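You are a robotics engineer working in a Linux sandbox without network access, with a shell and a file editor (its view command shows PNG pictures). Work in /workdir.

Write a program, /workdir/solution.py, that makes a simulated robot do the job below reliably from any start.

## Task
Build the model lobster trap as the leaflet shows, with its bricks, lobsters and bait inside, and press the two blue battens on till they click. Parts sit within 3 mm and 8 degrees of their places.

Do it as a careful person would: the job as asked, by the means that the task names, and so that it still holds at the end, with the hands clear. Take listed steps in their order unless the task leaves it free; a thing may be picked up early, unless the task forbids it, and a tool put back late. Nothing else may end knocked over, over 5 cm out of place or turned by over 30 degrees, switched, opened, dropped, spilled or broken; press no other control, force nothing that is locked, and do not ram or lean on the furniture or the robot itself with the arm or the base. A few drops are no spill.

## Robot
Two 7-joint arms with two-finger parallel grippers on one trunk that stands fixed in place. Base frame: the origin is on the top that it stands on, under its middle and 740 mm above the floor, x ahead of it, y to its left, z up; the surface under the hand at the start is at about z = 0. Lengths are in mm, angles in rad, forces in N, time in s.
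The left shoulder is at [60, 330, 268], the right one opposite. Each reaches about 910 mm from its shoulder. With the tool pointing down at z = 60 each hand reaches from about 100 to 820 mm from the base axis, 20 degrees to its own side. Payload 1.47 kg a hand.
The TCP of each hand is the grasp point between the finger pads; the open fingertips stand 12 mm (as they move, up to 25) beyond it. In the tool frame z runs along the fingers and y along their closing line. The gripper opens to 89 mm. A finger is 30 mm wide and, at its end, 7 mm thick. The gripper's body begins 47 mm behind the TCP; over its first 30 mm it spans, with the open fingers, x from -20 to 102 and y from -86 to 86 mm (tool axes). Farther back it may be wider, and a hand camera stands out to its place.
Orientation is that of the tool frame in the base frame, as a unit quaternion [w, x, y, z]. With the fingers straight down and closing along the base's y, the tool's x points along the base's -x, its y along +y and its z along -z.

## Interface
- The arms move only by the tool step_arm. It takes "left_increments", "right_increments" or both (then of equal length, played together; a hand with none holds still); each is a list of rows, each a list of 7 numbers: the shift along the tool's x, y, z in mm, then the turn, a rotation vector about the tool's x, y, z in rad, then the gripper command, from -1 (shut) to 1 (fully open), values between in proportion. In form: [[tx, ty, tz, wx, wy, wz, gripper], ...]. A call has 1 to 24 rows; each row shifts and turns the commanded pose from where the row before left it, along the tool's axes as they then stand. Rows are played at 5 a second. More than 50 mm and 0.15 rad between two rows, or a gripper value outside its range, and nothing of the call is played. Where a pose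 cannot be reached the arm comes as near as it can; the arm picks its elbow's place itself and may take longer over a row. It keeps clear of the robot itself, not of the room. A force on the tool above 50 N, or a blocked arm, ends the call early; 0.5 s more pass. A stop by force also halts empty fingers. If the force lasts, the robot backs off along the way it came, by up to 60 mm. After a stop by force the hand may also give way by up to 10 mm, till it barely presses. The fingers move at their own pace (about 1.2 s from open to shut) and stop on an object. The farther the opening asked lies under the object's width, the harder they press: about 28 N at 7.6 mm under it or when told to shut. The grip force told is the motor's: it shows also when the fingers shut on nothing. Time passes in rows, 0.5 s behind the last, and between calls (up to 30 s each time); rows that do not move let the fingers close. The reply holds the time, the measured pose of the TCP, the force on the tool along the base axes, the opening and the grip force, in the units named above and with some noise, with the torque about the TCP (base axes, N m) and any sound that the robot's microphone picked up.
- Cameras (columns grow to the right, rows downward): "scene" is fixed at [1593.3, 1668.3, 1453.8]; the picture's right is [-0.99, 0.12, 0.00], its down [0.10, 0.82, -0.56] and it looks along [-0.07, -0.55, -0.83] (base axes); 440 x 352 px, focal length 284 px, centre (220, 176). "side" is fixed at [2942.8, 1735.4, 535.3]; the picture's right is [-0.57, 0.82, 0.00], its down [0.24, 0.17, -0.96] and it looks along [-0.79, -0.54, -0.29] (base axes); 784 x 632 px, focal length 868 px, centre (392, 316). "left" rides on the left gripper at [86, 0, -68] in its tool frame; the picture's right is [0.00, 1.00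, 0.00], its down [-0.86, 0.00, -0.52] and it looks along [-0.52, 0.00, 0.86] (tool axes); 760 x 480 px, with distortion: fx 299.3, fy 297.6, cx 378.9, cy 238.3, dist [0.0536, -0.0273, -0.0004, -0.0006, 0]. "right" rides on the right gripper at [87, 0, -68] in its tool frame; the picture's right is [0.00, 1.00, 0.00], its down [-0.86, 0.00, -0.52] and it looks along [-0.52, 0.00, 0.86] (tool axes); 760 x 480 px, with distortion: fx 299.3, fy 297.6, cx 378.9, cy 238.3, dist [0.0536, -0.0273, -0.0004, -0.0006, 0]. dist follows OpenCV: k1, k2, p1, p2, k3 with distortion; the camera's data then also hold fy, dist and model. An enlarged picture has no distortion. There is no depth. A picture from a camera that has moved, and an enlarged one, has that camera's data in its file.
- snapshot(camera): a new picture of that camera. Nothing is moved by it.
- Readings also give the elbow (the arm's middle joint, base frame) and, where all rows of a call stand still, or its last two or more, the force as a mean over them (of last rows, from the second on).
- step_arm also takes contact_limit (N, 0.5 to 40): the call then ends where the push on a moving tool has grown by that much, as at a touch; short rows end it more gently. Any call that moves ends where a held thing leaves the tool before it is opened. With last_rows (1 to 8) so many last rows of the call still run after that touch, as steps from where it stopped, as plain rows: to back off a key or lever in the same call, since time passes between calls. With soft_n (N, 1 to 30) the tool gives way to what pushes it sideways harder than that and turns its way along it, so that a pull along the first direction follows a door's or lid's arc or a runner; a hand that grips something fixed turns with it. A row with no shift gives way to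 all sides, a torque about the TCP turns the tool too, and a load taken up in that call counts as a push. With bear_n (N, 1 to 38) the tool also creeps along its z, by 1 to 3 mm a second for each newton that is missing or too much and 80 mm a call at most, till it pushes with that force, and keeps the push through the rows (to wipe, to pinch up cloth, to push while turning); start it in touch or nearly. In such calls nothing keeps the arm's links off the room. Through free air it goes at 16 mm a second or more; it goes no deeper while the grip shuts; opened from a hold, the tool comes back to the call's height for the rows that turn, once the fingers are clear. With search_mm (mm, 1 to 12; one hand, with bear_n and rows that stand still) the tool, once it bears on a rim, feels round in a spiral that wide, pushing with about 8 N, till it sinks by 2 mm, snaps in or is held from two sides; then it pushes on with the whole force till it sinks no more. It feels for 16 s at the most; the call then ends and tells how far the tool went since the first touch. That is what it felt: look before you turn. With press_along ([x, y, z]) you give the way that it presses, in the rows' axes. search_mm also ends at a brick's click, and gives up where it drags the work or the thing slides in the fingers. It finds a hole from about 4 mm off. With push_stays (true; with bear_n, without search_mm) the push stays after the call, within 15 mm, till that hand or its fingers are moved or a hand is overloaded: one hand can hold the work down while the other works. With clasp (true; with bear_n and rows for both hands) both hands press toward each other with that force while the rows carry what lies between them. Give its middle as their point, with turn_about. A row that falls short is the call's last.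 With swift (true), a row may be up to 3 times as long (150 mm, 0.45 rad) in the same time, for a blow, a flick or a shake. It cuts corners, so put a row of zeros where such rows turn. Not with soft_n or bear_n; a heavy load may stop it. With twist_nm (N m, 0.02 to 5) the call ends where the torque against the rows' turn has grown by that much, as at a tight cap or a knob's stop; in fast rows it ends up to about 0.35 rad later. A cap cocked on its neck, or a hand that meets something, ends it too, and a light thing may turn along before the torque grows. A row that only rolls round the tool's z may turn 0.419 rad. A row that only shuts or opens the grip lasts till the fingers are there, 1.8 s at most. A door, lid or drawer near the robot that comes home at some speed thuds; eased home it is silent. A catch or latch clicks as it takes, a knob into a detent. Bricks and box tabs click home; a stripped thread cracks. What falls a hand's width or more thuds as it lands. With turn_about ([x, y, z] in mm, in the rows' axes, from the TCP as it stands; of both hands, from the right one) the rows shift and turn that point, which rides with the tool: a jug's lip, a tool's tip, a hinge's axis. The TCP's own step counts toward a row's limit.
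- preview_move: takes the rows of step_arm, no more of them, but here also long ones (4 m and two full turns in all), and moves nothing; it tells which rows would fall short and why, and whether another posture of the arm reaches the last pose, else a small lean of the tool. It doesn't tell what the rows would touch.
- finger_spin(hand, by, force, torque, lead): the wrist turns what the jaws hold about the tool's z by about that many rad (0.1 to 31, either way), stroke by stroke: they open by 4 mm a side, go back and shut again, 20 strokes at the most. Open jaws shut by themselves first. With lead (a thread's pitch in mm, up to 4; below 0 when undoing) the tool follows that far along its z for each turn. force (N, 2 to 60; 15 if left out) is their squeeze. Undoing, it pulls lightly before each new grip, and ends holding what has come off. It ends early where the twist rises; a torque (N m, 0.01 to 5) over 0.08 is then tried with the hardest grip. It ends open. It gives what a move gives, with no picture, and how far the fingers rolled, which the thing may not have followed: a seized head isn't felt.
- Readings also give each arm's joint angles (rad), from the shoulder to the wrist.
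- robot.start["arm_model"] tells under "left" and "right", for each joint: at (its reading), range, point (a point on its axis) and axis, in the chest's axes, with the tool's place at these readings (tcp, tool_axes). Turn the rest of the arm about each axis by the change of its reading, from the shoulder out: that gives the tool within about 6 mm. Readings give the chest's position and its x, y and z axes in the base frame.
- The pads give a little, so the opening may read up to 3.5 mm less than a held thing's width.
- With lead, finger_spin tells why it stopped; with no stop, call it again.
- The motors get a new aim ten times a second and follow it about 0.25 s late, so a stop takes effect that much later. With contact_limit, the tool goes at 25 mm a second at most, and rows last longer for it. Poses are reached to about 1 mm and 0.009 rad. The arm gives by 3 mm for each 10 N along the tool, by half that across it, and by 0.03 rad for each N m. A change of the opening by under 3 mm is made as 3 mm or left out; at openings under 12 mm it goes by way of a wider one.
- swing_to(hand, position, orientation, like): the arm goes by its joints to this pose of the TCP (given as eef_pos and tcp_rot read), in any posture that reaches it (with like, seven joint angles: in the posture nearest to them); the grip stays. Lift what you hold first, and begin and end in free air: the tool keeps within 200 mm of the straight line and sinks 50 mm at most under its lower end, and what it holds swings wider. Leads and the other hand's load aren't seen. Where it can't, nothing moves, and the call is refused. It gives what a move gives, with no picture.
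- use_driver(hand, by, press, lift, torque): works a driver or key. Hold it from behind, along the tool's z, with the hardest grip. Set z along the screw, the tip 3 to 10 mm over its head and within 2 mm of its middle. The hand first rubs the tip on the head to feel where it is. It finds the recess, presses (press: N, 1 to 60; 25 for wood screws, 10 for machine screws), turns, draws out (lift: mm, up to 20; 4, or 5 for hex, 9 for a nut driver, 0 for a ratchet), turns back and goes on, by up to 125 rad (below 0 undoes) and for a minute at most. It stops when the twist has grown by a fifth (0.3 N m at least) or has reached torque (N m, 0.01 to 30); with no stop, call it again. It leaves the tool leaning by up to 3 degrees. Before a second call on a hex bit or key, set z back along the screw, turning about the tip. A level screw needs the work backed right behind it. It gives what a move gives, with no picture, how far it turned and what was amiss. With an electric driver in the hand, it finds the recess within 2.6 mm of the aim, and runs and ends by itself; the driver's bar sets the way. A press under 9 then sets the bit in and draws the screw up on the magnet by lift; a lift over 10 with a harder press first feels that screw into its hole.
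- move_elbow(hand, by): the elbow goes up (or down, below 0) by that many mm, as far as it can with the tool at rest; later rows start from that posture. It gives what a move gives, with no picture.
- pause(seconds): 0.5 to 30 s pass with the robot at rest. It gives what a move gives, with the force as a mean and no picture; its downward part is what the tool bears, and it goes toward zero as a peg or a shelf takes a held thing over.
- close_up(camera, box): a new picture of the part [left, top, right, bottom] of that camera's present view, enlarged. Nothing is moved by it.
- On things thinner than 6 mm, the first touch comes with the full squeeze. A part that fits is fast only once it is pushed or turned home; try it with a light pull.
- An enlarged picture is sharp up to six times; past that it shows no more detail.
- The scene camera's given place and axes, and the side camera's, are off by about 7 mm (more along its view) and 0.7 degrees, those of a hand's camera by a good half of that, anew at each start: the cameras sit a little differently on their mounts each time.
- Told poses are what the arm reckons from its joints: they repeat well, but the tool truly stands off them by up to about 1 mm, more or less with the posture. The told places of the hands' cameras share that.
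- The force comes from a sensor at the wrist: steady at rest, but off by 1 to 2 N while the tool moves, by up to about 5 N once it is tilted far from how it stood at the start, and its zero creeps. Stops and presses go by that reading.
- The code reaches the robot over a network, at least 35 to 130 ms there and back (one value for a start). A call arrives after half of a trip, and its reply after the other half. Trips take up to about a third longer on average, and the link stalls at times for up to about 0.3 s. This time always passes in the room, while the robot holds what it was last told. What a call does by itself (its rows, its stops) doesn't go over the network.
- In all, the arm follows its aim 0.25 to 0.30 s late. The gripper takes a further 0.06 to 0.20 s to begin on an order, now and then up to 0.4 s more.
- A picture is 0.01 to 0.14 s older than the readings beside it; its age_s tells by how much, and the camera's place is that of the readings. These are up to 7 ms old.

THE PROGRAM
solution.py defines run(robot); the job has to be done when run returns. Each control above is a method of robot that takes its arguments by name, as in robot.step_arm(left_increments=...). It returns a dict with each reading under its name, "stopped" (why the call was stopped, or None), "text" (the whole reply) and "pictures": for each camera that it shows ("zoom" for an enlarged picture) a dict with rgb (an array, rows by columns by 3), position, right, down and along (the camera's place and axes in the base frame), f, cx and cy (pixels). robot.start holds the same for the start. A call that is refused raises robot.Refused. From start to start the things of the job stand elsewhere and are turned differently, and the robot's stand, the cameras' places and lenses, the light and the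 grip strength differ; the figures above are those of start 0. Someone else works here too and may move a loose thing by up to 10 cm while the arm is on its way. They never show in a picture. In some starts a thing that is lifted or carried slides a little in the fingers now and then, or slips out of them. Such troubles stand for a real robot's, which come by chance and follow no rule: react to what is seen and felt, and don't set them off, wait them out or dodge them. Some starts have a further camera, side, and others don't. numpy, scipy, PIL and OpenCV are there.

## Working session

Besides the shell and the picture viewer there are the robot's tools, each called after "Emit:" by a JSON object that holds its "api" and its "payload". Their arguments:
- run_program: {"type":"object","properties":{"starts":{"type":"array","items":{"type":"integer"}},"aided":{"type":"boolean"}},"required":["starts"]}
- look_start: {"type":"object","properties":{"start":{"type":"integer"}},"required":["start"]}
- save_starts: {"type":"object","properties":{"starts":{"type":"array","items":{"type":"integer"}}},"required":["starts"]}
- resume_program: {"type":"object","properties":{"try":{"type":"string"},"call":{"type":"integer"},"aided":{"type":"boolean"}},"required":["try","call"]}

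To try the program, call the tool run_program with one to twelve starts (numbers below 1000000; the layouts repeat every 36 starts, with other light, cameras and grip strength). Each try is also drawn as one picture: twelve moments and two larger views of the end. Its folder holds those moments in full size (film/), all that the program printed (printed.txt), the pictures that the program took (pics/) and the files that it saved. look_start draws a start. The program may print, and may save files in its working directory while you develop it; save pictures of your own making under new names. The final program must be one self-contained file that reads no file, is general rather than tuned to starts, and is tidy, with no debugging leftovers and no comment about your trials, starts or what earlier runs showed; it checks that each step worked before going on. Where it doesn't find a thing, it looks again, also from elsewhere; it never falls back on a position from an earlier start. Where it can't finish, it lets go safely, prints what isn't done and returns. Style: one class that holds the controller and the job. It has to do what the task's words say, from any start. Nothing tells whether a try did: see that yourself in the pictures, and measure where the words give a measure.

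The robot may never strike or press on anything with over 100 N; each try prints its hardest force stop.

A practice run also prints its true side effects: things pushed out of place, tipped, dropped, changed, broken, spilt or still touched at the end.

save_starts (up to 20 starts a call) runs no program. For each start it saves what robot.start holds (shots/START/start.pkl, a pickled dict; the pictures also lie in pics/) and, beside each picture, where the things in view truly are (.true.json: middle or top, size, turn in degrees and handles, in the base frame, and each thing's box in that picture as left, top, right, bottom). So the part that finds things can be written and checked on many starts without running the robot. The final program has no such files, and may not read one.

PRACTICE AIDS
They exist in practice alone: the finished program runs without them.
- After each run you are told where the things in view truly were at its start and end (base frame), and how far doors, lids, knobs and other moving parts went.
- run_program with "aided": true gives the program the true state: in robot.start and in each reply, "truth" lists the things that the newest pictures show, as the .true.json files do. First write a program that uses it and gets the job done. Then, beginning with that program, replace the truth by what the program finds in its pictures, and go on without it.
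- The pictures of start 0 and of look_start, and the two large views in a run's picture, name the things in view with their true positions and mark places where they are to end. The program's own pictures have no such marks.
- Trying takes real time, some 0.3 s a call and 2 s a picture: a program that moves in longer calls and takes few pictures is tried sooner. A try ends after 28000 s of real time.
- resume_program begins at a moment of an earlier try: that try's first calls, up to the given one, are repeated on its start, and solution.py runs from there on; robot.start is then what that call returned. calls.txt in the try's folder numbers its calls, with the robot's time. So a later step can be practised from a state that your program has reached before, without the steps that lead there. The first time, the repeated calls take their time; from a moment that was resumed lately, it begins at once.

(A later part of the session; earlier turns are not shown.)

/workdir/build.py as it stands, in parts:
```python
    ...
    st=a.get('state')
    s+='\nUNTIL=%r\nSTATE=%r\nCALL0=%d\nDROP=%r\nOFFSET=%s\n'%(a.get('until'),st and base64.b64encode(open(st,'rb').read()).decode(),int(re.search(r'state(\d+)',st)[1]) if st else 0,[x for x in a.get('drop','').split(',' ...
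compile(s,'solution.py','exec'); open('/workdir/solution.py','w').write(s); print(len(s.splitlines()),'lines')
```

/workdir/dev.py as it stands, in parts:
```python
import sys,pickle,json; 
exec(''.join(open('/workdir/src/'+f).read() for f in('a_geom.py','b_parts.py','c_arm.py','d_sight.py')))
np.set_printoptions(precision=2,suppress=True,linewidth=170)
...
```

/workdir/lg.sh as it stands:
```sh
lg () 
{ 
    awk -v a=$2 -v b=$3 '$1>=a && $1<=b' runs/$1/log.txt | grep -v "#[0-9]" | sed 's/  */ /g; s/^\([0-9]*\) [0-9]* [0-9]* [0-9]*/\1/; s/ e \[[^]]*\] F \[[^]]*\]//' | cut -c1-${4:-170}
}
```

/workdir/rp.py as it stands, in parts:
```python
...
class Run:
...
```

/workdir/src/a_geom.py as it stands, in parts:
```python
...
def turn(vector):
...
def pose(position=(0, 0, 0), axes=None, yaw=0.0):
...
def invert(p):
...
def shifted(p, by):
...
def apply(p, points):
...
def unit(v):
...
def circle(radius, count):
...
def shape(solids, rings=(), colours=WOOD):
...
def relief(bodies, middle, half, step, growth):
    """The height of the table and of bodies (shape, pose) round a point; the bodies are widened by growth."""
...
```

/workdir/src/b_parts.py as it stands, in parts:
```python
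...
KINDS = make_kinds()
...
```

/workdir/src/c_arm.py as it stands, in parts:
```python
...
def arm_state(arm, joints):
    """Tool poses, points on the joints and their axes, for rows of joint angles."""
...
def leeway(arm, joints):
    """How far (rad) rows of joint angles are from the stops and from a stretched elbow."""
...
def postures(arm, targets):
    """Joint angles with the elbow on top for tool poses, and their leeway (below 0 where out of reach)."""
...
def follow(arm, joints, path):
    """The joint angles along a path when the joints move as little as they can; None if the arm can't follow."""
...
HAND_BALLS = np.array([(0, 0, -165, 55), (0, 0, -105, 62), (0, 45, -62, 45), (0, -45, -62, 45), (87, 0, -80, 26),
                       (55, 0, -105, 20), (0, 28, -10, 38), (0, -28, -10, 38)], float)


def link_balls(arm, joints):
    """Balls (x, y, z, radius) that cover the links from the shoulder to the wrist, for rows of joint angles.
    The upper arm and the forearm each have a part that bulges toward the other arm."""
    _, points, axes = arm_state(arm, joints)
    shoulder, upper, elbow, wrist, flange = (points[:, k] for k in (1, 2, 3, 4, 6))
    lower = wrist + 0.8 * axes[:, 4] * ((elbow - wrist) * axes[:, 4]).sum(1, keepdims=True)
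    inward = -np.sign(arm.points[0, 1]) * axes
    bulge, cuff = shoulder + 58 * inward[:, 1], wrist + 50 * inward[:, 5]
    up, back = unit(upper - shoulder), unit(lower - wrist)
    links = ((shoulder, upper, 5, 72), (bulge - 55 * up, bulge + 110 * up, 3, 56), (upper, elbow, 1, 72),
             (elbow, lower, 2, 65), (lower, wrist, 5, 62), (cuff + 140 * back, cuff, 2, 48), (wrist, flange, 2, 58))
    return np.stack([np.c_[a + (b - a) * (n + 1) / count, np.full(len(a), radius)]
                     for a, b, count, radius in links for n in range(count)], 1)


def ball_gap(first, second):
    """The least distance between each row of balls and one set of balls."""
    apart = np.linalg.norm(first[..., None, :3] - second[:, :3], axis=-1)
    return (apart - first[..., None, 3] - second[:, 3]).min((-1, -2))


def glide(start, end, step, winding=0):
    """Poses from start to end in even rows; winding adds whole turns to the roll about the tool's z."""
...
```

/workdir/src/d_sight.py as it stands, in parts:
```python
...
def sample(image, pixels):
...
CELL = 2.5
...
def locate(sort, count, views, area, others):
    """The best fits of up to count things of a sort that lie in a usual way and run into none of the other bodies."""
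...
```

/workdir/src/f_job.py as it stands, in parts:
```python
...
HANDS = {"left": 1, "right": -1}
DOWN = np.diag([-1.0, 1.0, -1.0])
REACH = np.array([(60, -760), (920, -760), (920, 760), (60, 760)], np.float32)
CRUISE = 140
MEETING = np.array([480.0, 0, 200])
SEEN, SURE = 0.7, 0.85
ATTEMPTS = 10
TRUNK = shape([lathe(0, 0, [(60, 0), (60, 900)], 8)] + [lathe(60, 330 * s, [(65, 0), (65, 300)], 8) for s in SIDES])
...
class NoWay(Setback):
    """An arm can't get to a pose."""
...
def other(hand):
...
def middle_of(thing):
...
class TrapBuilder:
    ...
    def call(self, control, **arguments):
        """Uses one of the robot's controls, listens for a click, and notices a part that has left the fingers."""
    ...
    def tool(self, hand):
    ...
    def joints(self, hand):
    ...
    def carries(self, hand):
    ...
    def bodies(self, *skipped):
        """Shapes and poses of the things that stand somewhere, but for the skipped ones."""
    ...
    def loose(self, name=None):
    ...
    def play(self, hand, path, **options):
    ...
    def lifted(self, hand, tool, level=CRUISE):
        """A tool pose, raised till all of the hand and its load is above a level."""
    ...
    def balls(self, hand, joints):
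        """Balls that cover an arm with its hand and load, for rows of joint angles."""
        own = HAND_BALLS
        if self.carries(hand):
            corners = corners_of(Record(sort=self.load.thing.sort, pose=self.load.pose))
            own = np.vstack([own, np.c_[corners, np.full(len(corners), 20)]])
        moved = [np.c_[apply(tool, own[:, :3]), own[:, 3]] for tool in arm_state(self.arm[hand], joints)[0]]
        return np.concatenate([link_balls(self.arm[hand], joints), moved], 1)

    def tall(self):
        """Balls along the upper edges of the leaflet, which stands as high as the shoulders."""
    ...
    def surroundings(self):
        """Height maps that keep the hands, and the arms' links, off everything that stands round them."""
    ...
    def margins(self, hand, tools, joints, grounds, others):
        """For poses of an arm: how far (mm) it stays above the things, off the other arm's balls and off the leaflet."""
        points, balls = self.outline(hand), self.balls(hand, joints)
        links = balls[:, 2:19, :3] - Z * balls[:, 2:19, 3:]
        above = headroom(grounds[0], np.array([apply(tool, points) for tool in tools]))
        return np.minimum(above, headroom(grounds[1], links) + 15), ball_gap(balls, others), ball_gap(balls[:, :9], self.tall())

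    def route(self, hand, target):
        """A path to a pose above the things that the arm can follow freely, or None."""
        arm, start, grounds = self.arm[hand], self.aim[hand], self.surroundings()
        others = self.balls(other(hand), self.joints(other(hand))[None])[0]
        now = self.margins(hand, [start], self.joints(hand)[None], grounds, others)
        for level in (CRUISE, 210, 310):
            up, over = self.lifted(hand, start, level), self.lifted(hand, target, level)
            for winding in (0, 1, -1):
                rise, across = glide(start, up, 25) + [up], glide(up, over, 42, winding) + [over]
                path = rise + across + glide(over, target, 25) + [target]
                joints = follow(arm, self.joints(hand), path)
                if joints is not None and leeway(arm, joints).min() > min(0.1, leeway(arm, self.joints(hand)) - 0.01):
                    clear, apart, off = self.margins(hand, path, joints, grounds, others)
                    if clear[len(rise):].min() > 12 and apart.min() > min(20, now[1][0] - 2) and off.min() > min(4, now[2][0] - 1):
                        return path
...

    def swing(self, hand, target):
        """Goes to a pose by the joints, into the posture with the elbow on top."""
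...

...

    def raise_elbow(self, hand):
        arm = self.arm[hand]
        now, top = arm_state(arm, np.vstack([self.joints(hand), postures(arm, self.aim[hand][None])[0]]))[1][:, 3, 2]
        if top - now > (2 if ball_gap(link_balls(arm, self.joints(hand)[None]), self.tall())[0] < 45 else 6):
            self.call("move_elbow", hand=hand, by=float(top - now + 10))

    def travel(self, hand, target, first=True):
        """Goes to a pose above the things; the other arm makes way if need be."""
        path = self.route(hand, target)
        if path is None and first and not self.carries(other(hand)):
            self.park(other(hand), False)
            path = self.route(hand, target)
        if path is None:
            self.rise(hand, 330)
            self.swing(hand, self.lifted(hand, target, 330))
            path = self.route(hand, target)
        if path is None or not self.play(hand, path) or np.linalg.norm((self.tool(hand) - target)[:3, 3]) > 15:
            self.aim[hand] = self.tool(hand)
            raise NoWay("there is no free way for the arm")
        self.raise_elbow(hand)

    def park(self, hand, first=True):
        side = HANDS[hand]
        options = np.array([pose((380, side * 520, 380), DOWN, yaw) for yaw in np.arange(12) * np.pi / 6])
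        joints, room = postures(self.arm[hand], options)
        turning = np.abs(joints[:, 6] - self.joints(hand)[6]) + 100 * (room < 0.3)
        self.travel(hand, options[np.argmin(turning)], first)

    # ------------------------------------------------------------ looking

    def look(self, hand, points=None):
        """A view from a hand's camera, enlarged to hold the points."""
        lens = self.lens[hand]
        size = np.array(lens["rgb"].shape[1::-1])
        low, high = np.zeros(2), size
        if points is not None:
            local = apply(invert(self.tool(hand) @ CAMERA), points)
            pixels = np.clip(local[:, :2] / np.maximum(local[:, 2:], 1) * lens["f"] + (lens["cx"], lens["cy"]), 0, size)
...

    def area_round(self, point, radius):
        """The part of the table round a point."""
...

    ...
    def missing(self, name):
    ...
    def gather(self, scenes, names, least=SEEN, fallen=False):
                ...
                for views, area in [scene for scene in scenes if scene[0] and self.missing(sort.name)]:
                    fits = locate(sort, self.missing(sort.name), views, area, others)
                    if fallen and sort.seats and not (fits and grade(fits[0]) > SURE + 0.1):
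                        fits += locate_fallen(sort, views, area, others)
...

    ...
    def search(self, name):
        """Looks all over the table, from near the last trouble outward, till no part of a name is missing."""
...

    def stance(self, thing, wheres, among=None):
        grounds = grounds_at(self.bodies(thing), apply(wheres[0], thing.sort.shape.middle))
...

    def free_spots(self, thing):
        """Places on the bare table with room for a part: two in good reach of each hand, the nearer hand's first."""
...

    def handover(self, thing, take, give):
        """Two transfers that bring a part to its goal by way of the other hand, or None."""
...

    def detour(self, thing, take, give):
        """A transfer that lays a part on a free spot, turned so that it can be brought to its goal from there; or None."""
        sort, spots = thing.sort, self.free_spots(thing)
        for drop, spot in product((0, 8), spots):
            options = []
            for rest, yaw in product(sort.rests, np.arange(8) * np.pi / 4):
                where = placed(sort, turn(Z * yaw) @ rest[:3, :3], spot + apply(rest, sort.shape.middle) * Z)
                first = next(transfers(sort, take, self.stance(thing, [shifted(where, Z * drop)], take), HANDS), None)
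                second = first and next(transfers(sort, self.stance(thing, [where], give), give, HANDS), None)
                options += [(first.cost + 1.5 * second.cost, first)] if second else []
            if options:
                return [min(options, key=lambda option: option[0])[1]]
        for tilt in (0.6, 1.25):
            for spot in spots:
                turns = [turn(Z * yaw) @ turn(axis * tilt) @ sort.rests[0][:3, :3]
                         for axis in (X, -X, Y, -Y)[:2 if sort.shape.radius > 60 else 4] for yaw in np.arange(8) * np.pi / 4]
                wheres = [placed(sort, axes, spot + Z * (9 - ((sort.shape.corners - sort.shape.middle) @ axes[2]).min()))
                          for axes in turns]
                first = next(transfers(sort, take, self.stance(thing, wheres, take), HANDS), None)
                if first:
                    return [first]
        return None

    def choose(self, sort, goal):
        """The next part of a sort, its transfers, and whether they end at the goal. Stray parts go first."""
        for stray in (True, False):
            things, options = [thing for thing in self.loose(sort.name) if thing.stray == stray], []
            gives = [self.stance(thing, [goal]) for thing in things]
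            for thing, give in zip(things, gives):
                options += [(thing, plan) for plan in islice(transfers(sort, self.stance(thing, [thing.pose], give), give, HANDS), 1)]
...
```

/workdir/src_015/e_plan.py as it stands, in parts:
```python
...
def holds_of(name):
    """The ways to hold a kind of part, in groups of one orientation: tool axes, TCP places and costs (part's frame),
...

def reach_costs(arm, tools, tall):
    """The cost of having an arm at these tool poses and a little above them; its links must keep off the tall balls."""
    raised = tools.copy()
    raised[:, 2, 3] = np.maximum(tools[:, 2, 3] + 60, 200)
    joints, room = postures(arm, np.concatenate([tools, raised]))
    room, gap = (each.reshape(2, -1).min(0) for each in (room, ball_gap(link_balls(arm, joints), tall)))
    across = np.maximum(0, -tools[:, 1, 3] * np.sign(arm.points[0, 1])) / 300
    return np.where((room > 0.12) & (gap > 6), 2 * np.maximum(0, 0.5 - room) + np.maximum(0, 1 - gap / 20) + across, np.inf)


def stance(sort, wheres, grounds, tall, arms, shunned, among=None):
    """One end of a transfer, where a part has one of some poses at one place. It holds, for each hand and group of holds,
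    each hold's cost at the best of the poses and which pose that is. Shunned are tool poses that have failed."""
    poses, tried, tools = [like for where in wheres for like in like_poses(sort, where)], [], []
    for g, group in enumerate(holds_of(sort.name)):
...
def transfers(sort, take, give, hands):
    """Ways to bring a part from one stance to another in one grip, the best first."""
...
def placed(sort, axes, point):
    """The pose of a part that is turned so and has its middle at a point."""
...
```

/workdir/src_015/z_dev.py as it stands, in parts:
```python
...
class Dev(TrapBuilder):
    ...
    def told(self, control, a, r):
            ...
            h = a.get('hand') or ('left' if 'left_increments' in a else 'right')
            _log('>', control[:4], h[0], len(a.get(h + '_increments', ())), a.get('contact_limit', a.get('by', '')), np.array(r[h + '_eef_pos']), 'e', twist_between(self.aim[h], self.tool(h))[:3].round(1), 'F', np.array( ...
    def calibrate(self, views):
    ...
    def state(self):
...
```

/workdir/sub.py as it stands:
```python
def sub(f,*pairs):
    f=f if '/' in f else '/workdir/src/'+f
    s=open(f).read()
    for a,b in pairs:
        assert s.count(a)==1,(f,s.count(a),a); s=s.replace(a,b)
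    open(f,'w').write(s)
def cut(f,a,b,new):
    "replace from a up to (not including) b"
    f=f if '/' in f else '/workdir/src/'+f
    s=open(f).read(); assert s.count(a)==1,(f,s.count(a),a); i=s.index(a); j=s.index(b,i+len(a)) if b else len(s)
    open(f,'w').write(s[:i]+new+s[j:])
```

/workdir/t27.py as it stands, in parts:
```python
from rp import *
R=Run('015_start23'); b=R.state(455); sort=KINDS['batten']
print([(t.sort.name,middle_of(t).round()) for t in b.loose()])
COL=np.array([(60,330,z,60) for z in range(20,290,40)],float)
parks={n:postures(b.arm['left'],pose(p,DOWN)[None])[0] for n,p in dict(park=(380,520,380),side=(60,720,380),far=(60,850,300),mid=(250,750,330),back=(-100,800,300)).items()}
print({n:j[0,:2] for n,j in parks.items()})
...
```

View /workdir/v/a.png

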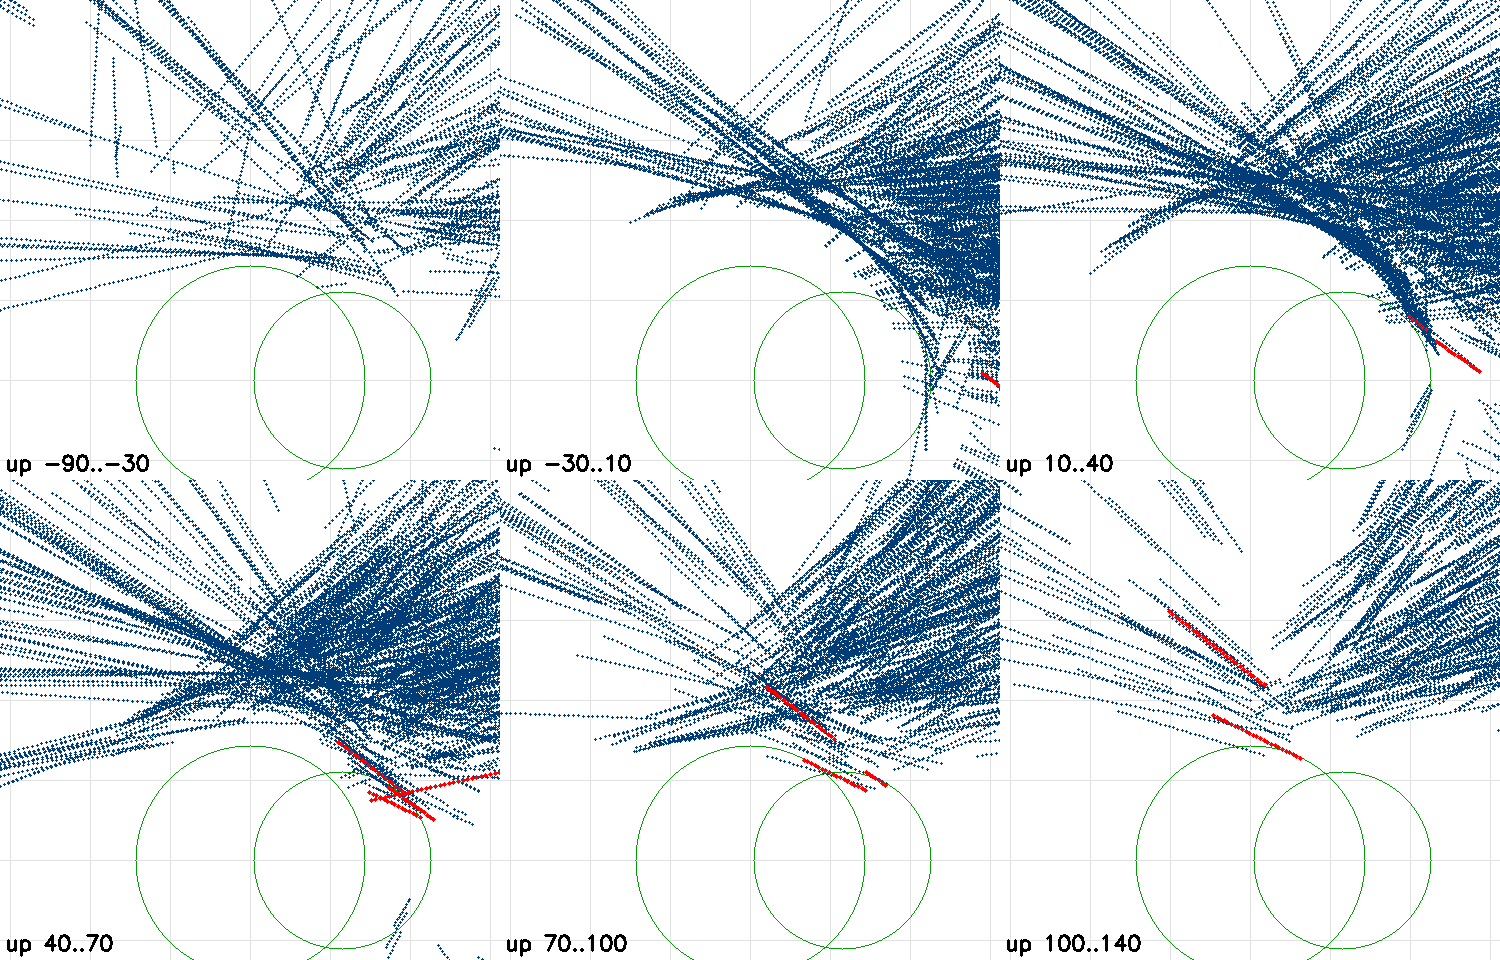

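```bash
cd /workdir && python - <<'E'
from sub import *
cut('c_arm.py',"def link_balls","def ball_gap",'''def link_balls(arm, joints):
    """Balls (x, y, z, radius) that cover the links from the shoulder to the wrist, for rows of joint angles.
    The shoulder, the upper arm and the forearm each have a part that bulges toward the other arm."""
    _, points, axes = arm_state(arm, joints)
    shoulder, upper, elbow, wrist, flange = (points[:, k] for k in (1, 2, 3, 4, 6))
    lower = wrist + 0.8 * axes[:, 4] * ((elbow - wrist) * axes[:, 4]).sum(1, keepdims=True)
    inward, up, back = -np.sign(arm.points[0, 1]) * axes, unit(upper - shoulder), unit(lower - wrist)
    bulge, cuff = shoulder + 48 * inward[:, 1] + 16 * np.cross(axes[:, 1], up), wrist + 50 * inward[:, 5]
    links = ((shoulder, shoulder + 58 * inward[:, 1], 1, 56), (bulge + 15 * up, bulge + 110 * up, 3, 48),
             (shoulder, upper, 5, 64), (upper, elbow, 1, 72), (elbow, lower, 2, 65), (lower, wrist, 5, 62),
             (cuff + 140 * back, cuff, 2, 48), (wrist, flange, 2, 58))
    return np.stack([np.c_[a + (b - a) * (n + 1) / count, np.full(len(a), radius)]
                     for a, b, count, radius in links for n in range(count)], 1)


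''')
sub('f_job.py',("balls[:, 2:19, :3] - Z * balls[:, 2:19, 3:]","balls[:, 6:19, :3] - Z * balls[:, 6:19, 3:]"),("ball_gap(balls[:, :9], self.tall())","ball_gap(balls[:, 1:10], self.tall())"),
("ball_gap(link_balls(arm, self.joints(hand)[None]), self.tall())","ball_gap(link_balls(arm, self.joints(hand)[None])[:, 1:], self.tall())"))
sub('e_plan.py',("ball_gap(link_balls(arm, joints), tall)","ball_gap(link_balls(arm, joints)[:, 1:], tall)"))
sub('z_dev.py',("link_balls(self.arm[h], self.joints(h)[None]), self","link_balls(self.arm[h], self.joints(h)[None])[:, 1:], self"))
sub('./t27.py',("R.state(455)","R.state(int(sys.argv[1]))"))
E
python t27.py 401; python t27.py 455
```

```text
[('leaflet', array([ 279., -296.,  135.])), ('batten', array([120., 213.,  23.])), ('batten', array([156., 177.,  23.])), ('tray', array([252., 202.,   9.])), ('tray', array([ 670., -202.,    9.]))]
{'park': array([-0.54, -0.34]), 'side': array([-1.57, -0.28]), 'far': array([-1.57,  0.14]), 'mid': array([-1.15, -0.06]), 'back': array([-1.9 ,  0.06])}
[120.15 212.52  23.32] 276 0.0
[0.0, 1.52, 120.15, 212.52, 45.31, -0.0, 0.0, -1.0, -0.71, -0.71, -14.44, -63.96, -20.59, -9.86, -33.9, -3.19]
[0.0, 1.79, 114.5, 206.86, 45.31, -0.0, 0.0, -1.0, -0.71, -0.71, -10.58, -57.92, -17.66, -2.64, -26.56, 0.24]
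[0.0, 1.98, 108.85, 201.2, 45.31, -0.0, 0.0, -1.0, 0.71, 0.71, -6.21, -51.34, -14.13, 4.24, -19.1, 4.14]
[0.0, 2.38, 100.37, 192.71, 45.31, -0.0, 0.0, -1.0, 0.71, 0.71, 1.12, -40.82, -8.81, 6.51, -9.45, 10.74]
[0.0, 2.73, 90.47, 182.8, 45.31, -0.0, 0.0, -1.0, 0.71, 0.71, 10.67, -27.96, -2.51, 11.06, -7.74, 19.43]
[155.73 177.06  23.35] 308 8.0
[0.0, 1.4, 155.73, 177.05, 45.34, 0.0, 0.0, -1.0, -0.71, -0.71, 32.16, -21.31, 20.67, 20.67, -2.66, 39.46]
[0.0, 1.87, 144.42, 165.73, 45.33, 0.0, 0.0, -1.0, 0.71, 0.71, 37.74, -14.7, 26.87, 31.93, 7.99, 45.05]
[0.0, 2.27, 135.95, 157.23, 45.33, 0.0, 0.0, -1.0, 0.71, 0.71, 42.92, -8.24, 31.31, 40.97, 16.78, 49.97]
[0.0, 2.62, 126.06, 147.32, 45.32, 0.0, 0.0, -1.0, 0.71, 0.71, 49.92, 0.58, 37.56, 52.04, 27.68, 56.62]
[('leaflet', array([ 279., -296.,  135.])), ('batten', array([120., 213.,  24.])), ('tray', array([251., 202.,   9.])), ('tray', array([ 670., -202.,    9.]))]
{'park': array([-0.54, -0.34]), 'side': array([-1.57, -0.28]), 'far': array([-1.57,  0.14]), 'mid': array([-1.15, -0.06]), 'back': array([-1.9 ,  0.06])}Traceback (most recent call last):
  File "/workdir/t27.py", line 13, in <module>
    rows=np.array(rows); print(middle_of(thing),len(rows),rows[:,0].sum())
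                                                          ~~~~^^^^^
IndexError: too many indices for array: array is 1-dimensional, but 2 were indexed
```

```bash
cd /workdir && python - <<'E'
import re,glob
for d in sorted(glob.glob('runs/01[45]*/log.txt')):
    last={}; n=0; big=0
    for l in open(d):
        m=re.search(r'^(\d+) .*> (step|move|swin) ([lr]) (\d+) (\S*) ?(\[[^]]*\]).*q3 (\S+) q7',l)
        if m:
            q=float(m[7]); p=last.get(m[3],(0,'')); n+=1; big+=abs(q)>1
            if abs(q)>1 and abs(p[0])<=1 or (abs(q)>2 and abs(p[0])<=2): print(d[5:-8],m[1],m[2],m[3],m[4],re.sub(' +',' ',p[1]),p[0],'->',re.sub(' +',' ',m[6]),q)
            last[m[3]]=(q,m[6])
    print('   ',d[5:-8],n,big)
E
```

```text
    014_start0 289 0
014_start2 158 step r 21 [ 544. -243.4 257.3] 0.79 -> [ 649.4 -118. 257. ] 1.08
    014_start2 304 1
014_start22 353 step l 24 [302.6 277.9 389.1] -0.15 -> [539.9 484.9 152. ] -1.71
014_start22 355 move l 0 [539.8 484.8 152.2] -1.71 -> [539.4 484.8 151.9] -2.33
    014_start22 295 22
    014_start23 176 0
014_start3 467 step l 15 [468.1 346.2 189.3] -0.91 -> [531.2 309.7 189.3] -1.14
    014_start3 313 4
    014_start5 348 0
    014_start7 382 0
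    014_start8 368 0
    014_start9 170 0
    015_start1 305 0
    015_start10 304 0
015_start11 241 step r 12 [479.4 -1.6 238.8] 0.96 -> [450.4 5.4 249.4] 1.03
015_start11 284 move r 0 [ 531.5 -191.7 152.5] 1.59 -> [ 531.8 -191.3 153.2] 2.15
    015_start11 351 44
015_start12 162 step r 21 [ 506.6 -136.8 257.9] 0.81 -> [562. 16.4 257.2] 1.07
015_start12 188 step r 21 [ 505.8 -136.5 257.9] 0.74 -> [561.9 16.3 258.3] 1.02
015_start12 214 step r 12 [ 457. -246.9 166.1] 0.65 -> [ 505.5 -136. 257. ] 1.03
015_start12 231 step r 21 [ 505.4 -137. 258.3] 0.84 -> [561.3 16.5 258.6] 1.12
015_start12 234 step r 18 [561.4 16.6 258.1] 0.69 -> [417.4 17. 258.1] 1.09
015_start12 259 step r 21 [ 506.2 -136.3 257.7] 0.83 -> [562.6 17. 256.8] 1.09
015_start12 282 step r 12 [ 456.6 -247.4 166.4] 0.71 -> [ 505.5 -136.4 256.8] 1.13
015_start12 299 step r 21 [ 505.2 -137.3 258.6] 0.75 -> [560.9 16.3 258.8] 1.03
015_start12 325 step r 21 [ 505.1 -136.7 257.5] 0.83 -> [561. 16.4 256.7] 1.1
    015_start12 240 11
015_start23 417 step r 24 [ 382.3 -518.6 380.2] -0.48 -> [156. 177.3 165.1] 1.87
015_start23 418 move r 0 [156. 177.3 165.1] 1.87 -> [156.1 177.3 165.4] 2.46
    015_start23 391 49
015_start3 396 step l 15 [ 754.5 -127.5 166.9] 0.35 -> [494.8 163.2 167.9] 1.54
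015_start3 400 step l 10 [492.5 163.2 73.6] 0.99 -> [493.2 163.3 167.6] 1.15
015_start3 490 step r 24 [ 382.3 -519.6 379. ] -0.37 -> [154.2 179.2 168.3] 1.83
015_start3 491 move r 0 [154.2 179.2 168.3] 1.83 -> [154.2 179.1 168.2] 2.47
    015_start3 518 31
015_start4 429 step l 19 [247.7 553.1 169.8] -0.27 -> [512.7 62.5 184. ] 1.85
015_start4 430 move l 0 [512.7 62.5 184. ] 1.85 -> [512.8 62.6 184.3] 2.75
015_start4 486 step l 12 [493.4 480.3 167.2] 2.0 -> [500.8 191.1 166.6] 2.32
    015_start4 340 56
    015_start6 329 0
    015_start9 311 0
```

```bash
cd /workdir && python - <<'E'
from sub import *
sub('c_arm.py',('''def link_balls(arm, joints):''','''COLUMN_BALLS = np.array([(60, 330 * side, z, 60) for side in (-1, 1) for z in range(20, 290, 40)], float)


def moved_balls(tools, balls):
    """Balls (x, y, z, radius) that ride with a tool, for rows of its poses."""
    return np.array([np.c_[apply(tool, balls[:, :3]), balls[:, 3]] for tool in tools])


def link_balls(arm, joints):'''),('''(0, -28, -10, 38)], float)


COLUMN''','''(0, -28, -10, 38)], float)
COLUMN'''),('"""Balls (x, y, z, radius) that cover the links','"""Balls that cover the links'))
cut('e_plan.py','def reach_costs','def stance','''def reach_costs(arm, tools, tall):
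    """The cost of having an arm at these tool poses and a little above them.
    Its links must keep off the tall balls, and its hand off the columns under the shoulders."""
    raised = tools.copy()
    raised[:, 2, 3] = np.maximum(tools[:, 2, 3] + 60, 200)
    joints, room = postures(arm, np.concatenate([tools, raised]))
    room, gap = (each.reshape(2, -1).min(0) for each in (room, ball_gap(link_balls(arm, joints)[:, 1:], tall)))
    aside = ball_gap(moved_balls(tools, HAND_BALLS), COLUMN_BALLS)
    across = np.maximum(0, -tools[:, 1, 3] * np.sign(arm.points[0, 1])) / 300
    costs = across + 2 * np.maximum(0, 0.5 - room) + np.maximum(0, 1 - gap / 20) + np.maximum(0, 2.5 - aside / 16)
    return np.where((room > 0.12) & (gap > 6) & (aside > 0), costs, np.inf)


''')
sub('f_job.py',('''        moved = [np.c_[apply(tool, own[:, :3]), own[:, 3]] for tool in arm_state(self.arm[hand], joints)[0]]
        return np.concatenate([link_balls(self.arm[hand], joints), moved], 1)
''','''        arm = self.arm[hand]
        return np.concatenate([link_balls(arm, joints), moved_balls(arm_state(arm, joints)[0], own)], 1)
'''))
cut('f_job.py','    def route(','    def swing(','''    def route(self, hand, target, spacing):
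        """A path to a pose above the things that the arm can follow freely, at a spacing from the other arm; or None."""
        arm, start, grounds = self.arm[hand], self.aim[hand], self.surroundings()
        others = self.balls(other(hand), self.joints(other(hand))[None])[0]
        _, (spaced,), (offset,) = self.margins(hand, [start], self.joints(hand)[None], grounds, others)
        least = min(0.1, leeway(arm, self.joints(hand)) - 0.01)
        for level, winding in product((CRUISE, 210, 310), (0, 1, -1)):
            up, over = self.lifted(hand, start, level), self.lifted(hand, target, level)
            rise, across = glide(start, up, 25) + [up], glide(up, over, 42, winding) + [over]
            path = rise + across + glide(over, target, 25) + [target]
            joints = follow(arm, self.joints(hand), path)
            if joints is not None and leeway(arm, joints).min() > least and abs(joints[-1, 2]) < MOST_SWIVEL:
                clear, apart, off = self.margins(hand, path, joints, grounds, others)
                if clear[len(rise):].min() > 12 and apart.min() > min(spacing, spaced - 2) and off.min() > min(4, offset - 1):
                    return path
        return None

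''')
cut('f_job.py','    def raise_elbow(','    # ------------------------------------------------------------ looking','''    def raise_elbow(self, hand):
        arm, joints = self.arm[hand], self.joints(hand)
        now, top = arm_state(arm, np.vstack([joints, postures(arm, self.aim[hand][None])[0]]))[1][:, 3, 2]
        tight = ball_gap(link_balls(arm, joints[None])[:, 1:], self.tall())[0] < 45
        if top - now > (2 if tight else 6) and abs(joints[2]) < MOST_SWIVEL:
            self.call("move_elbow", hand=hand, by=float(top - now + 10))

    def travel(self, hand, target, first=True):
        """Goes to a pose above the things. If need be the other arm makes way, and this one swings into a new posture."""
        path, spacing = self.route(hand, target, 20), 20
        if path is None and first and not self.carries(other(hand)):
            crowded = np.linalg.norm((target[:3, 3] - self.arm[other(hand)].points[0])[:2]) < 290
            self.park(other(hand), False, crowded)
            spacing = 0 if crowded else spacing
            path = self.route(hand, target, spacing)
        if path is None:
            self.rise(hand, 330)
            self.swing(hand, self.lifted(hand, target, 330))
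            path = self.route(hand, target, spacing)
        if path is None or not self.play(hand, path) or np.linalg.norm((self.tool(hand) - target)[:3, 3]) > 15:
            self.aim[hand] = self.tool(hand)
            raise NoWay("there is no free way for the arm")
        self.raise_elbow(hand)

    def park(self, hand, first=True, far=False):
        """Takes a hand out of the way; far, the whole arm leans aside and leaves room round its shoulder."""
        place = np.multiply((-15, 760, 500) if far else (380, 520, 380), (1, HANDS[hand], 1))
        options = np.array([pose(place, DOWN, yaw) for yaw in np.arange(12) * np.pi / 6])
        joints, room = postures(self.arm[hand], options)
        target = options[np.argmin(np.abs(joints[:, 6] - self.joints(hand)[6]) + 100 * (room < 0.3))]
        if far:
            self.rise(hand, 330)
            self.swing(hand, target)
        else:
            self.travel(hand, target, first)

''')
sub('f_job.py',("CRUISE = 140\n","CRUISE = 140\nMOST_SWIVEL = 1.3\n"))
sub('./t27.py',("back=(-100,800,300)","back=(-15,760,500)"))
E
python t27.py 401; python t_all.py 014_start2 015_start3 015_start6 014_start22 015_start23 015_start4 015_start12
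```

```text
[('leaflet', array([ 279., -296.,  135.])), ('batten', array([120., 213.,  23.])), ('batten', array([156., 177.,  23.])), ('tray', array([252., 202.,   9.])), ('tray', array([ 670., -202.,    9.]))]
{'park': array([-0.54, -0.34]), 'side': array([-1.57, -0.28]), 'far': array([-1.57,  0.14]), 'mid': array([-1.15, -0.06]), 'back': array([-1.74,  0.04])}
[120.15 212.52  23.32] 88 0.0
[0.0, 4.55, 90.47, 182.8, 45.31, -0.0, 0.0, -1.0, 0.71, 0.71, 10.67, -27.96, -2.51, 11.06, -7.74, 18.56]
[155.73 177.06  23.35] 308 8.0
[0.0, 1.88, 155.73, 177.05, 45.34, 0.0, 0.0, -1.0, -0.71, -0.71, 32.16, -21.31, 20.67, 20.67, -2.66, 30.64]
[0.0, 1.99, 144.42, 165.73, 45.33, 0.0, 0.0, -1.0, 0.71, 0.71, 37.74, -14.7, 26.87, 31.93, 7.99, 41.83]
[0.0, 2.39, 135.95, 157.23, 45.33, 0.0, 0.0, -1.0, 0.71, 0.71, 42.92, -8.24, 31.31, 40.97, 16.78, 48.9]
[0.0, 2.62, 126.06, 147.32, 45.32, 0.0, 0.0, -1.0, 0.71, 0.71, 49.92, 0.58, 37.56, 52.04, 27.68, 55.58]
014_start2 bea:l0.5 lob:l0.2 lob:l0.2 bri:l1.1 bri:l2.0 sid:r0.7 side panel MISSING end:l0.6 end:l0.1 net:l0.3 lat:r1.5 lat:r1.3 lat:r2.4 lat:r3.0 buo:l0.4 bat:l0.8 bat:l0.3
015_start3 bea:r1.4 lob:l0.3 lob:l1.0 bri:l2.0 bri:l3.3> bri:l1.1 sid:r0.4 sid:r0.5 end:r0.4 end:r0.7 net:r0.5 lat:r2.5 lat:l3.4 lat:l3.6 lat:l3.1> lat:l0.8 buo:l1.9 bat:r1.9 bat:r4.5
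015_start6 bea:l0.2 lob:l0.2 lob:l0.2 bri:l1.1 bri:l1.2 sid:r0.0 sid:r0.6 end:l0.1 end:l0.2 net:l0.1 lat:r0.6 lat:r0.7 lat:r0.8 lat:r0.9 buo:l0.8> buo:l2.3 bat:l0.3 bat:l0.7
014_start22 bea:l0.4 lob:l0.6 lob:l0.7 bri:l1.3 bri:l2.6> bri:r1.5 sid:r0.2 sid:r0.2 end:l0.3 end:l0.1 net:l0.1 lat:r0.7 lat:r0.7 lat:r0.7 lat:r0.7 buo:l0.4 bat:l0.5 bat:l0.6
015_start23 bea:r1.3 lob:l0.3 lob:l1.0 bri:l1.2 bri:l1.9 sid:r0.2 sid:r0.0 end:l0.2 end:r0.6 net:l0.5 lat:r0.7 lat:r0.8 lat:r1.2 lat:r2.4 buo:l1.9 bat:r1.7 bat:r4.3
015_start4 bea:l0.2 lob:l0.2 lob:l0.2 bri:l1.2 bri:l1.2 sid:r0.3 sid:r0.2 end:l0.2 end:l0.1 net:l0.1 lat:r0.8 lat:r0.8 lat:r0.8 lat:r0.8 buo:l0.7> buo:l2.3 bat:l0.4 bat:l0.5
015_start12 bea:l0.5 lob:l0.2 lob:l0.2 bri:l1.6 bri:l1.5 sid:r0.0 sid:r0.1 end:l0.6 end:l0.1 net:l0.3 lat:r0.6 lat:r0.6 lat:r0.6 lat:r0.6 buo:l0.3> buo:l2.4 bat:l1.0 bat:l0.3
```

```bash
cd /workdir && sed -i 's/(-15, 760, 500) if far/(-20, 790, 490) if far/' src/f_job.py && . ./lg.sh && lg 015_start3 384 420 200 | grep -v "locate\|fallen" | head -70; awk '$1>=400 && $1<=415' runs/015_start3/log.txt | grep "#\|locate\|fallen" | cut -c1-200 | head -30
```

```text
384 DONE lath
384 STATE 384 rss 315
384 fit_in lath [ 0. 54. 102.]
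384 fetch lath [ 0. 54. 102.]
384 search lath
384 handover 
384 detour 
384 plan left 3.05 18 28 [ 764.88 -139.8 29.87] z [ 0.47 -0.52 -0.71] to [492.5 145. 11.72] z [-0. -0.71 -0.71] False
384 pick False
384 park right False
385 > step r 18 [ 376.9 -519. 381. ] g 22.7 q3 -0.35 q7 1.17 L58 
386 > step l 24 [ 753.1 -125.7 156.7] g 28.4 q3 0.49 q7 -0.23 L416 
387 > step l 1 [ 753. -125.6 156.9] g 28.4 q3 0.49 q7 -0.23 L417 
388 > move l 0 21.459769890917073 [ 752.2 -126.1 156.5] g 28.4 q3 0.35 q7 -0.38 L411 
390 > step l 18 8 [ 755.6 -126.6 70.5] g 28.4 q3 0.36 q7 -0.42 L391 
392 > step l 2 8 [ 754.5 -127.9 64.6] g 28.4 q3 0.34 q7 -0.41 L387 
393 > step l 6 8 [ 754.9 -127.5 47.8] g 28.4 q3 0.36 q7 -0.43 L384 
394 > step l 1 [ 754.5 -128.1 47.9] g 18.1 q3 0.36 q7 -0.43 L384 
395 > step l 11 [ 754.5 -127.5 166.9] g 18.1 q3 0.35 q7 -0.37 L411 
395 set_down [492.5 145. 7.72]
396 > step l 15 [494.8 163.2 167.9] g 18.1 q3 1.54 q7 -1.49 L493 
397 > move l 0 87.66447657970576 [494.9 163.4 167.8] g 18.1 q3 1.16 q7 -2.07 L468 
398 > step l 24 8 [493.3 163.2 73. ] g 18.1 q3 0.99 q7 -2.13 L477 stopped in row 22 (left hand): TOUCH
398 release
399 > step l 1 [492.5 163.2 73.6] g 23.2 q3 0.99 q7 -2.13 L477 
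400 > step l 10 [493.2 163.3 167.6] g 23.2 q3 1.15 q7 -2.06 L468 
400 review [493.3 146.21 56.05] 218.07136760416046
400 inspect [493.3 146.21 20. ] 218.07136760416046 3
401 > step l 13 [409.4 76. 286.4] g 88.3 q3 1.20 q7 -2.27 L417 
402 > move l 0 34.852145117543614 [409.4 75.9 285.9] g 88.3 q3 0.96 q7 -2.09 L417 
404 > step l 21 [595.3 108.9 286.3] g 88.3 q3 0.83 q7 0.21 L463 
406 > step l 21 [474.2 254. 285.8] g 88.3 q3 0.69 q7 1.93 L457 
407 search lath
407 handover 
407 detour 
407 SETBACK the fingers can't get at the lath
407 recover
408 > step l 2 [474.1 254. 285.7] g 88.3 q3 0.69 q7 1.93 L457 
409 > step r 2 [ 376.9 -519.2 380.9] g 22.7 q3 -0.35 q7 1.17 L58 
409 review [434.82 -35.42 30. ]
409 inspect [434.82 -35.42 20. ] 200 3
410 > step r 15 [ 450.8 -127.7 257.7] g 88.8 q3 0.35 q7 1.98 L52 
412 > step r 21 [506.6 25.8 257.6] g 88.8 q3 0.48 q7 0.06 L39 
414 > step r 21 [346.4 -2.7 257.7] g 88.8 q3 0.56 q7 -2.10 L52 
415 STATE 415 rss 514
415 fit_in lath [ 0. 54. 102.]
415 fetch lath [ 0. 54. 102.]
415 search lath
415 plan left 0.79 18 28 [513.65 174.98 3.47] z [ 0. 0. -1.] to [412.51 -66.13 106. ] z [ 0. 0. -1.] True
415 pick True
416 > step l 24 [508.9 184. 168.3] g 28.4 q3 0.63 q7 -0.82 L462 
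417 > step l 6 [513.9 175.3 152.3] g 28.4 q3 0.65 q7 -1.20 L462 
417 watch right lath [412.51 -66.13 110. ] [ 0. 0. -19.]
418 > step r 11 [ 213. -138.5 403.2] g 88.8 q3 0.25 q7 -2.83 L78 
419 > move r 0 18.29545660877187 [ 213. -138.4 403. ] g 88.8 q3 0.18 q7 -2.75 L80 
407 869 99 1646     #193 trap [135, 136, 137] sh 0.77 ti 0.76 n 879 d [ 0.15 -0.23 -0.33] deg [ 0.07 -0.04 -0.01]
407 869 100 1646     #194 lath [135, 136, 137] sh 0.28 ti 0.40 n 805 d [-5.04  1.9   0.95] deg [ 1.59 -2.55 -1.98]
407 869 101 1648     locate #195 lath [135, 136, 137] 0.68/0.71[435. -35.  30.] 0.29/0.84[607. 155.  30.] 0.26/0.84[518. 244.  30.]
415 893 107 1679    #196 trap [138, 139, 140] sh 0.73 ti 0.74 n 1071 d [ 0.05 -0.23  0.02] deg [-0.02  0.16 -0.02]
415 893 107 1680    #197 lath [138, 139, 140] sh 0.47 ti 0.78 n 592 d [3.68 5.31 9.56] deg [ 1.93 -0.84 -0.18]
415 893 108 1681    locate #198 lath [138, 139, 140] 0.51/0.42[454.  -3.  30.] 0.42/0.36[486.   7.  30.]
415 893 113 1685    fallen #199 lath [138, 139, 140] 0.92/0.87[514. 175.   3.]
```

```bash
cd /workdir && python - <<'E'
from sub import *
cut('f_job.py','    def free_spots(','    def handover(','''    def table_room(self, thing):
        """For each cell of the table, how far it is from the table's edge and from anything but one thing."""
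        rows, columns = self.bare_table.shape
        heights = relief(self.bodies(thing) + [(TRUNK, pose())], REACH.min(0) + 760, 760, CELL, 0).heights[:columns, :rows]
        return cv2.distanceTransform(np.uint8(self.bare_table.T & (heights == 0)), cv2.DIST_L2, 5) * CELL

    def free_spots(self, thing):
        """Places on the bare table with room for a part: two in good reach of each hand, the nearer hand's first."""
        room = self.table_room(thing)
        places, spots = REACH.min(0) + CELL * np.argwhere(room > 0), []
        for hand in sorted(HANDS, key=lambda each: -HANDS[each] * middle_of(thing)[1]):
            merits = np.minimum(room[room > 0], thing.sort.shape.radius + 60)
            merits -= 0.2 * np.abs(np.linalg.norm(places - self.arm[hand].points[0, :2], axis=1) - 430)
            for _ in range(2):
                spots.append(np.r_[places[np.argmax(merits)], 0])
                merits[np.linalg.norm(places - spots[-1][:2], axis=1) < 100] = -np.inf
        return spots

''')
cut('f_job.py','    def detour(','    def choose(','''    def detour(self, thing, take, give):
        """A transfer that lays a part on a free spot, turned so that it can be brought to its goal from there; or None.
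        Failing that, one that lets it tip over there."""
        sort, spots, room, yaws = thing.sort, self.free_spots(thing), self.table_room(thing), np.arange(8) * np.pi / 4

        def lay(wheres):
            wheres = [where for where in wheres if sample(
                room, (apply(where, sort.shape.edges[None, :, :3])[..., 1::-1] - REACH.min(0)[::-1]) / CELL).min() > 10]
            return next(transfers(sort, take, self.stance(thing, wheres, take), HANDS), None) if wheres else None

        for drop, spot in product((0, 8), spots):
            options = []
            for rest, yaw in product(sort.rests, yaws):
                where = placed(sort, turn(Z * yaw) @ rest[:3, :3], spot + apply(rest, sort.shape.middle) * Z)
                first = lay([shifted(where, Z * drop)])
                second = first and next(transfers(sort, self.stance(thing, [where], give), give, HANDS), None)
                options += [(first.cost + 1.5 * second.cost, first)] if second else []
            if options:
                return [min(options, key=lambda option: option[0])[1]]
        for tilt, spot in product((0.6, 1.25), spots):
            turns = [turn(Z * yaw) @ turn(axis * tilt) @ sort.rests[0][:3, :3]
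                     for axis in (X, -X, Y, -Y)[:2 if sort.shape.radius > 60 else 4] for yaw in yaws]
            first = lay([placed(sort, axes, spot + Z * (9 - ((sort.shape.corners - sort.shape.middle) @ axes[2]).min()))
                         for axes in turns])
            if first:
                return [first]
        return None

''')
sub('f_job.py',('''                    fits = locate(sort, self.missing(sort.name), views, area, others)
''','''                    fits = [fit for fit in locate(sort, self.missing(sort.name), views, area, others)
                            if not self.in_trap(apply(fit.pose, sort.shape.middle))]
'''),('''    def area_round(''','''    def in_trap(self, point):
        return (np.abs(apply(invert(self.floor.pose), point)) < np.abs(self.assembly.corners).max(0))[:2].all()

    def area_round('''))
E
python t_all.py 015_start3 015_start23 014_start22 015_start4; python t_plan.py 015_start3 384 lath 3 | tail -1
```

```text
015_start3 bea:r1.4 lob:l0.3 lob:l1.0 bri:l2.0 bri:l3.3> bri:l1.1 sid:r0.4 sid:r0.5 end:r0.4 end:r0.7 net:r0.5 lat:r2.5 lat:l3.4 lat:l3.6 lath FAIL buo:l1.9 bat:r1.9 bat:r4.5
015_start23 bea:r1.3 lob:l0.3 lob:l1.0 bri:l1.2 bri:l1.9 sid:r0.2 sid:r0.0 end:l0.2 end:r0.6 net:l0.5 lat:r0.7 lat:r0.8 lat:r1.2 lat:r2.4 buo:l1.9 bat:r1.7 bat:r4.3
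014_start22 bea:l0.4 lob:l0.6 lob:l0.7 bri:l1.3 bri:l2.6> bri:r1.5 sid:r0.2 sid:r0.2 end:l0.3 end:l0.1 net:l0.1 lat:r0.7 lat:r0.7 lat:r0.7 lat:r0.7 buo:l0.4 bat:l0.5 bat:l0.6
015_start4 bea:l0.2 lob:l0.2 lob:l0.2 bri:l1.2 bri:l1.2 sid:r0.3 sid:r0.2 end:l0.2 end:l0.1 net:l0.1 lat:r0.8 lat:r0.8 lat:r0.8 lat:r0.8 buo:l0.7> buo:l2.3 bat:l0.4 bat:l0.5
lath SETBACK the fingers can't get at the lath 8.6s
```

```bash
cd /workdir && cat > t32.py <<'E'
from rp import *
b=Run('015_start3').state(384); sort=KINDS['lath']; thing=b.loose('lath')[0]
print(middle_of(thing),thing.pose[:3,0])
give=b.stance(thing,[b.floor.pose@sort.seats[3]]); take=b.stance(thing,[thing.pose])
G=holds_of('lath')
for n,s in (('take',take),('give',give)):
    for h in HANDS:
        print(n,h,[(g,G[g].width,int(np.isfinite(c[0]).sum()),round(float(c[0].min()),1),round(float(np.degrees(np.arccos(-(s.poses[int(np.ravel(c[1])[np.argmin(c[0])])][:3,:3]@G[g].axes)[2,2]))))) for g,c in s.costs[h].items() if np.isfinite(c[0]).any()][:6])
room=b.table_room(thing); im=cv2.applyColorMap(np.uint8(np.clip(room*2,0,255)),cv2.COLORMAP_VIRIDIS)
for s in b.free_spots(thing): print(s); cv2.circle(im,tuple(((s[:2]-REACH.min(0))/CELL).astype(int)[::-1].tolist()),3,(0,0,255),-1)
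cv2.imwrite('v/a.png',cv2.resize(im[::-1,::-1],None,fx=1.5,fy=1.5))
E
python t32.py
```

```text
[ 764.88 -139.8    29.87] [-0.67  0.74  0.  ]
take left [(6, 18, 22, 1.4, 45), (7, 18, 22, 1.4, 45), (18, 18, 22, 1.4, 45), (19, 18, 22, 1.4, 45), (30, 18, 22, 1.4, 45), (31, 18, 22, 1.4, 45)]
take right []
give left [(0, 18, 33, 0.1, 0), (1, 18, 33, 0.1, 0), (2, 18, 11, 0.5, 15), (3, 18, 10, 0.6, 15), (4, 18, 1, 1.3, 30), (5, 18, 4, 1.1, 30)]
give right [(0, 18, 33, 0.0, 0), (1, 18, 33, 0.0, 0), (2, 18, 11, 0.3, 15), (3, 18, 14, 0.3, 15), (4, 18, 1, 0.9, 30), (5, 18, 6, 0.9, 30)]
[ 605. -545.    0.]
[ 390. -655.    0.]
[492.5 145.    0. ]
[237.5 -65.    0. ]
```

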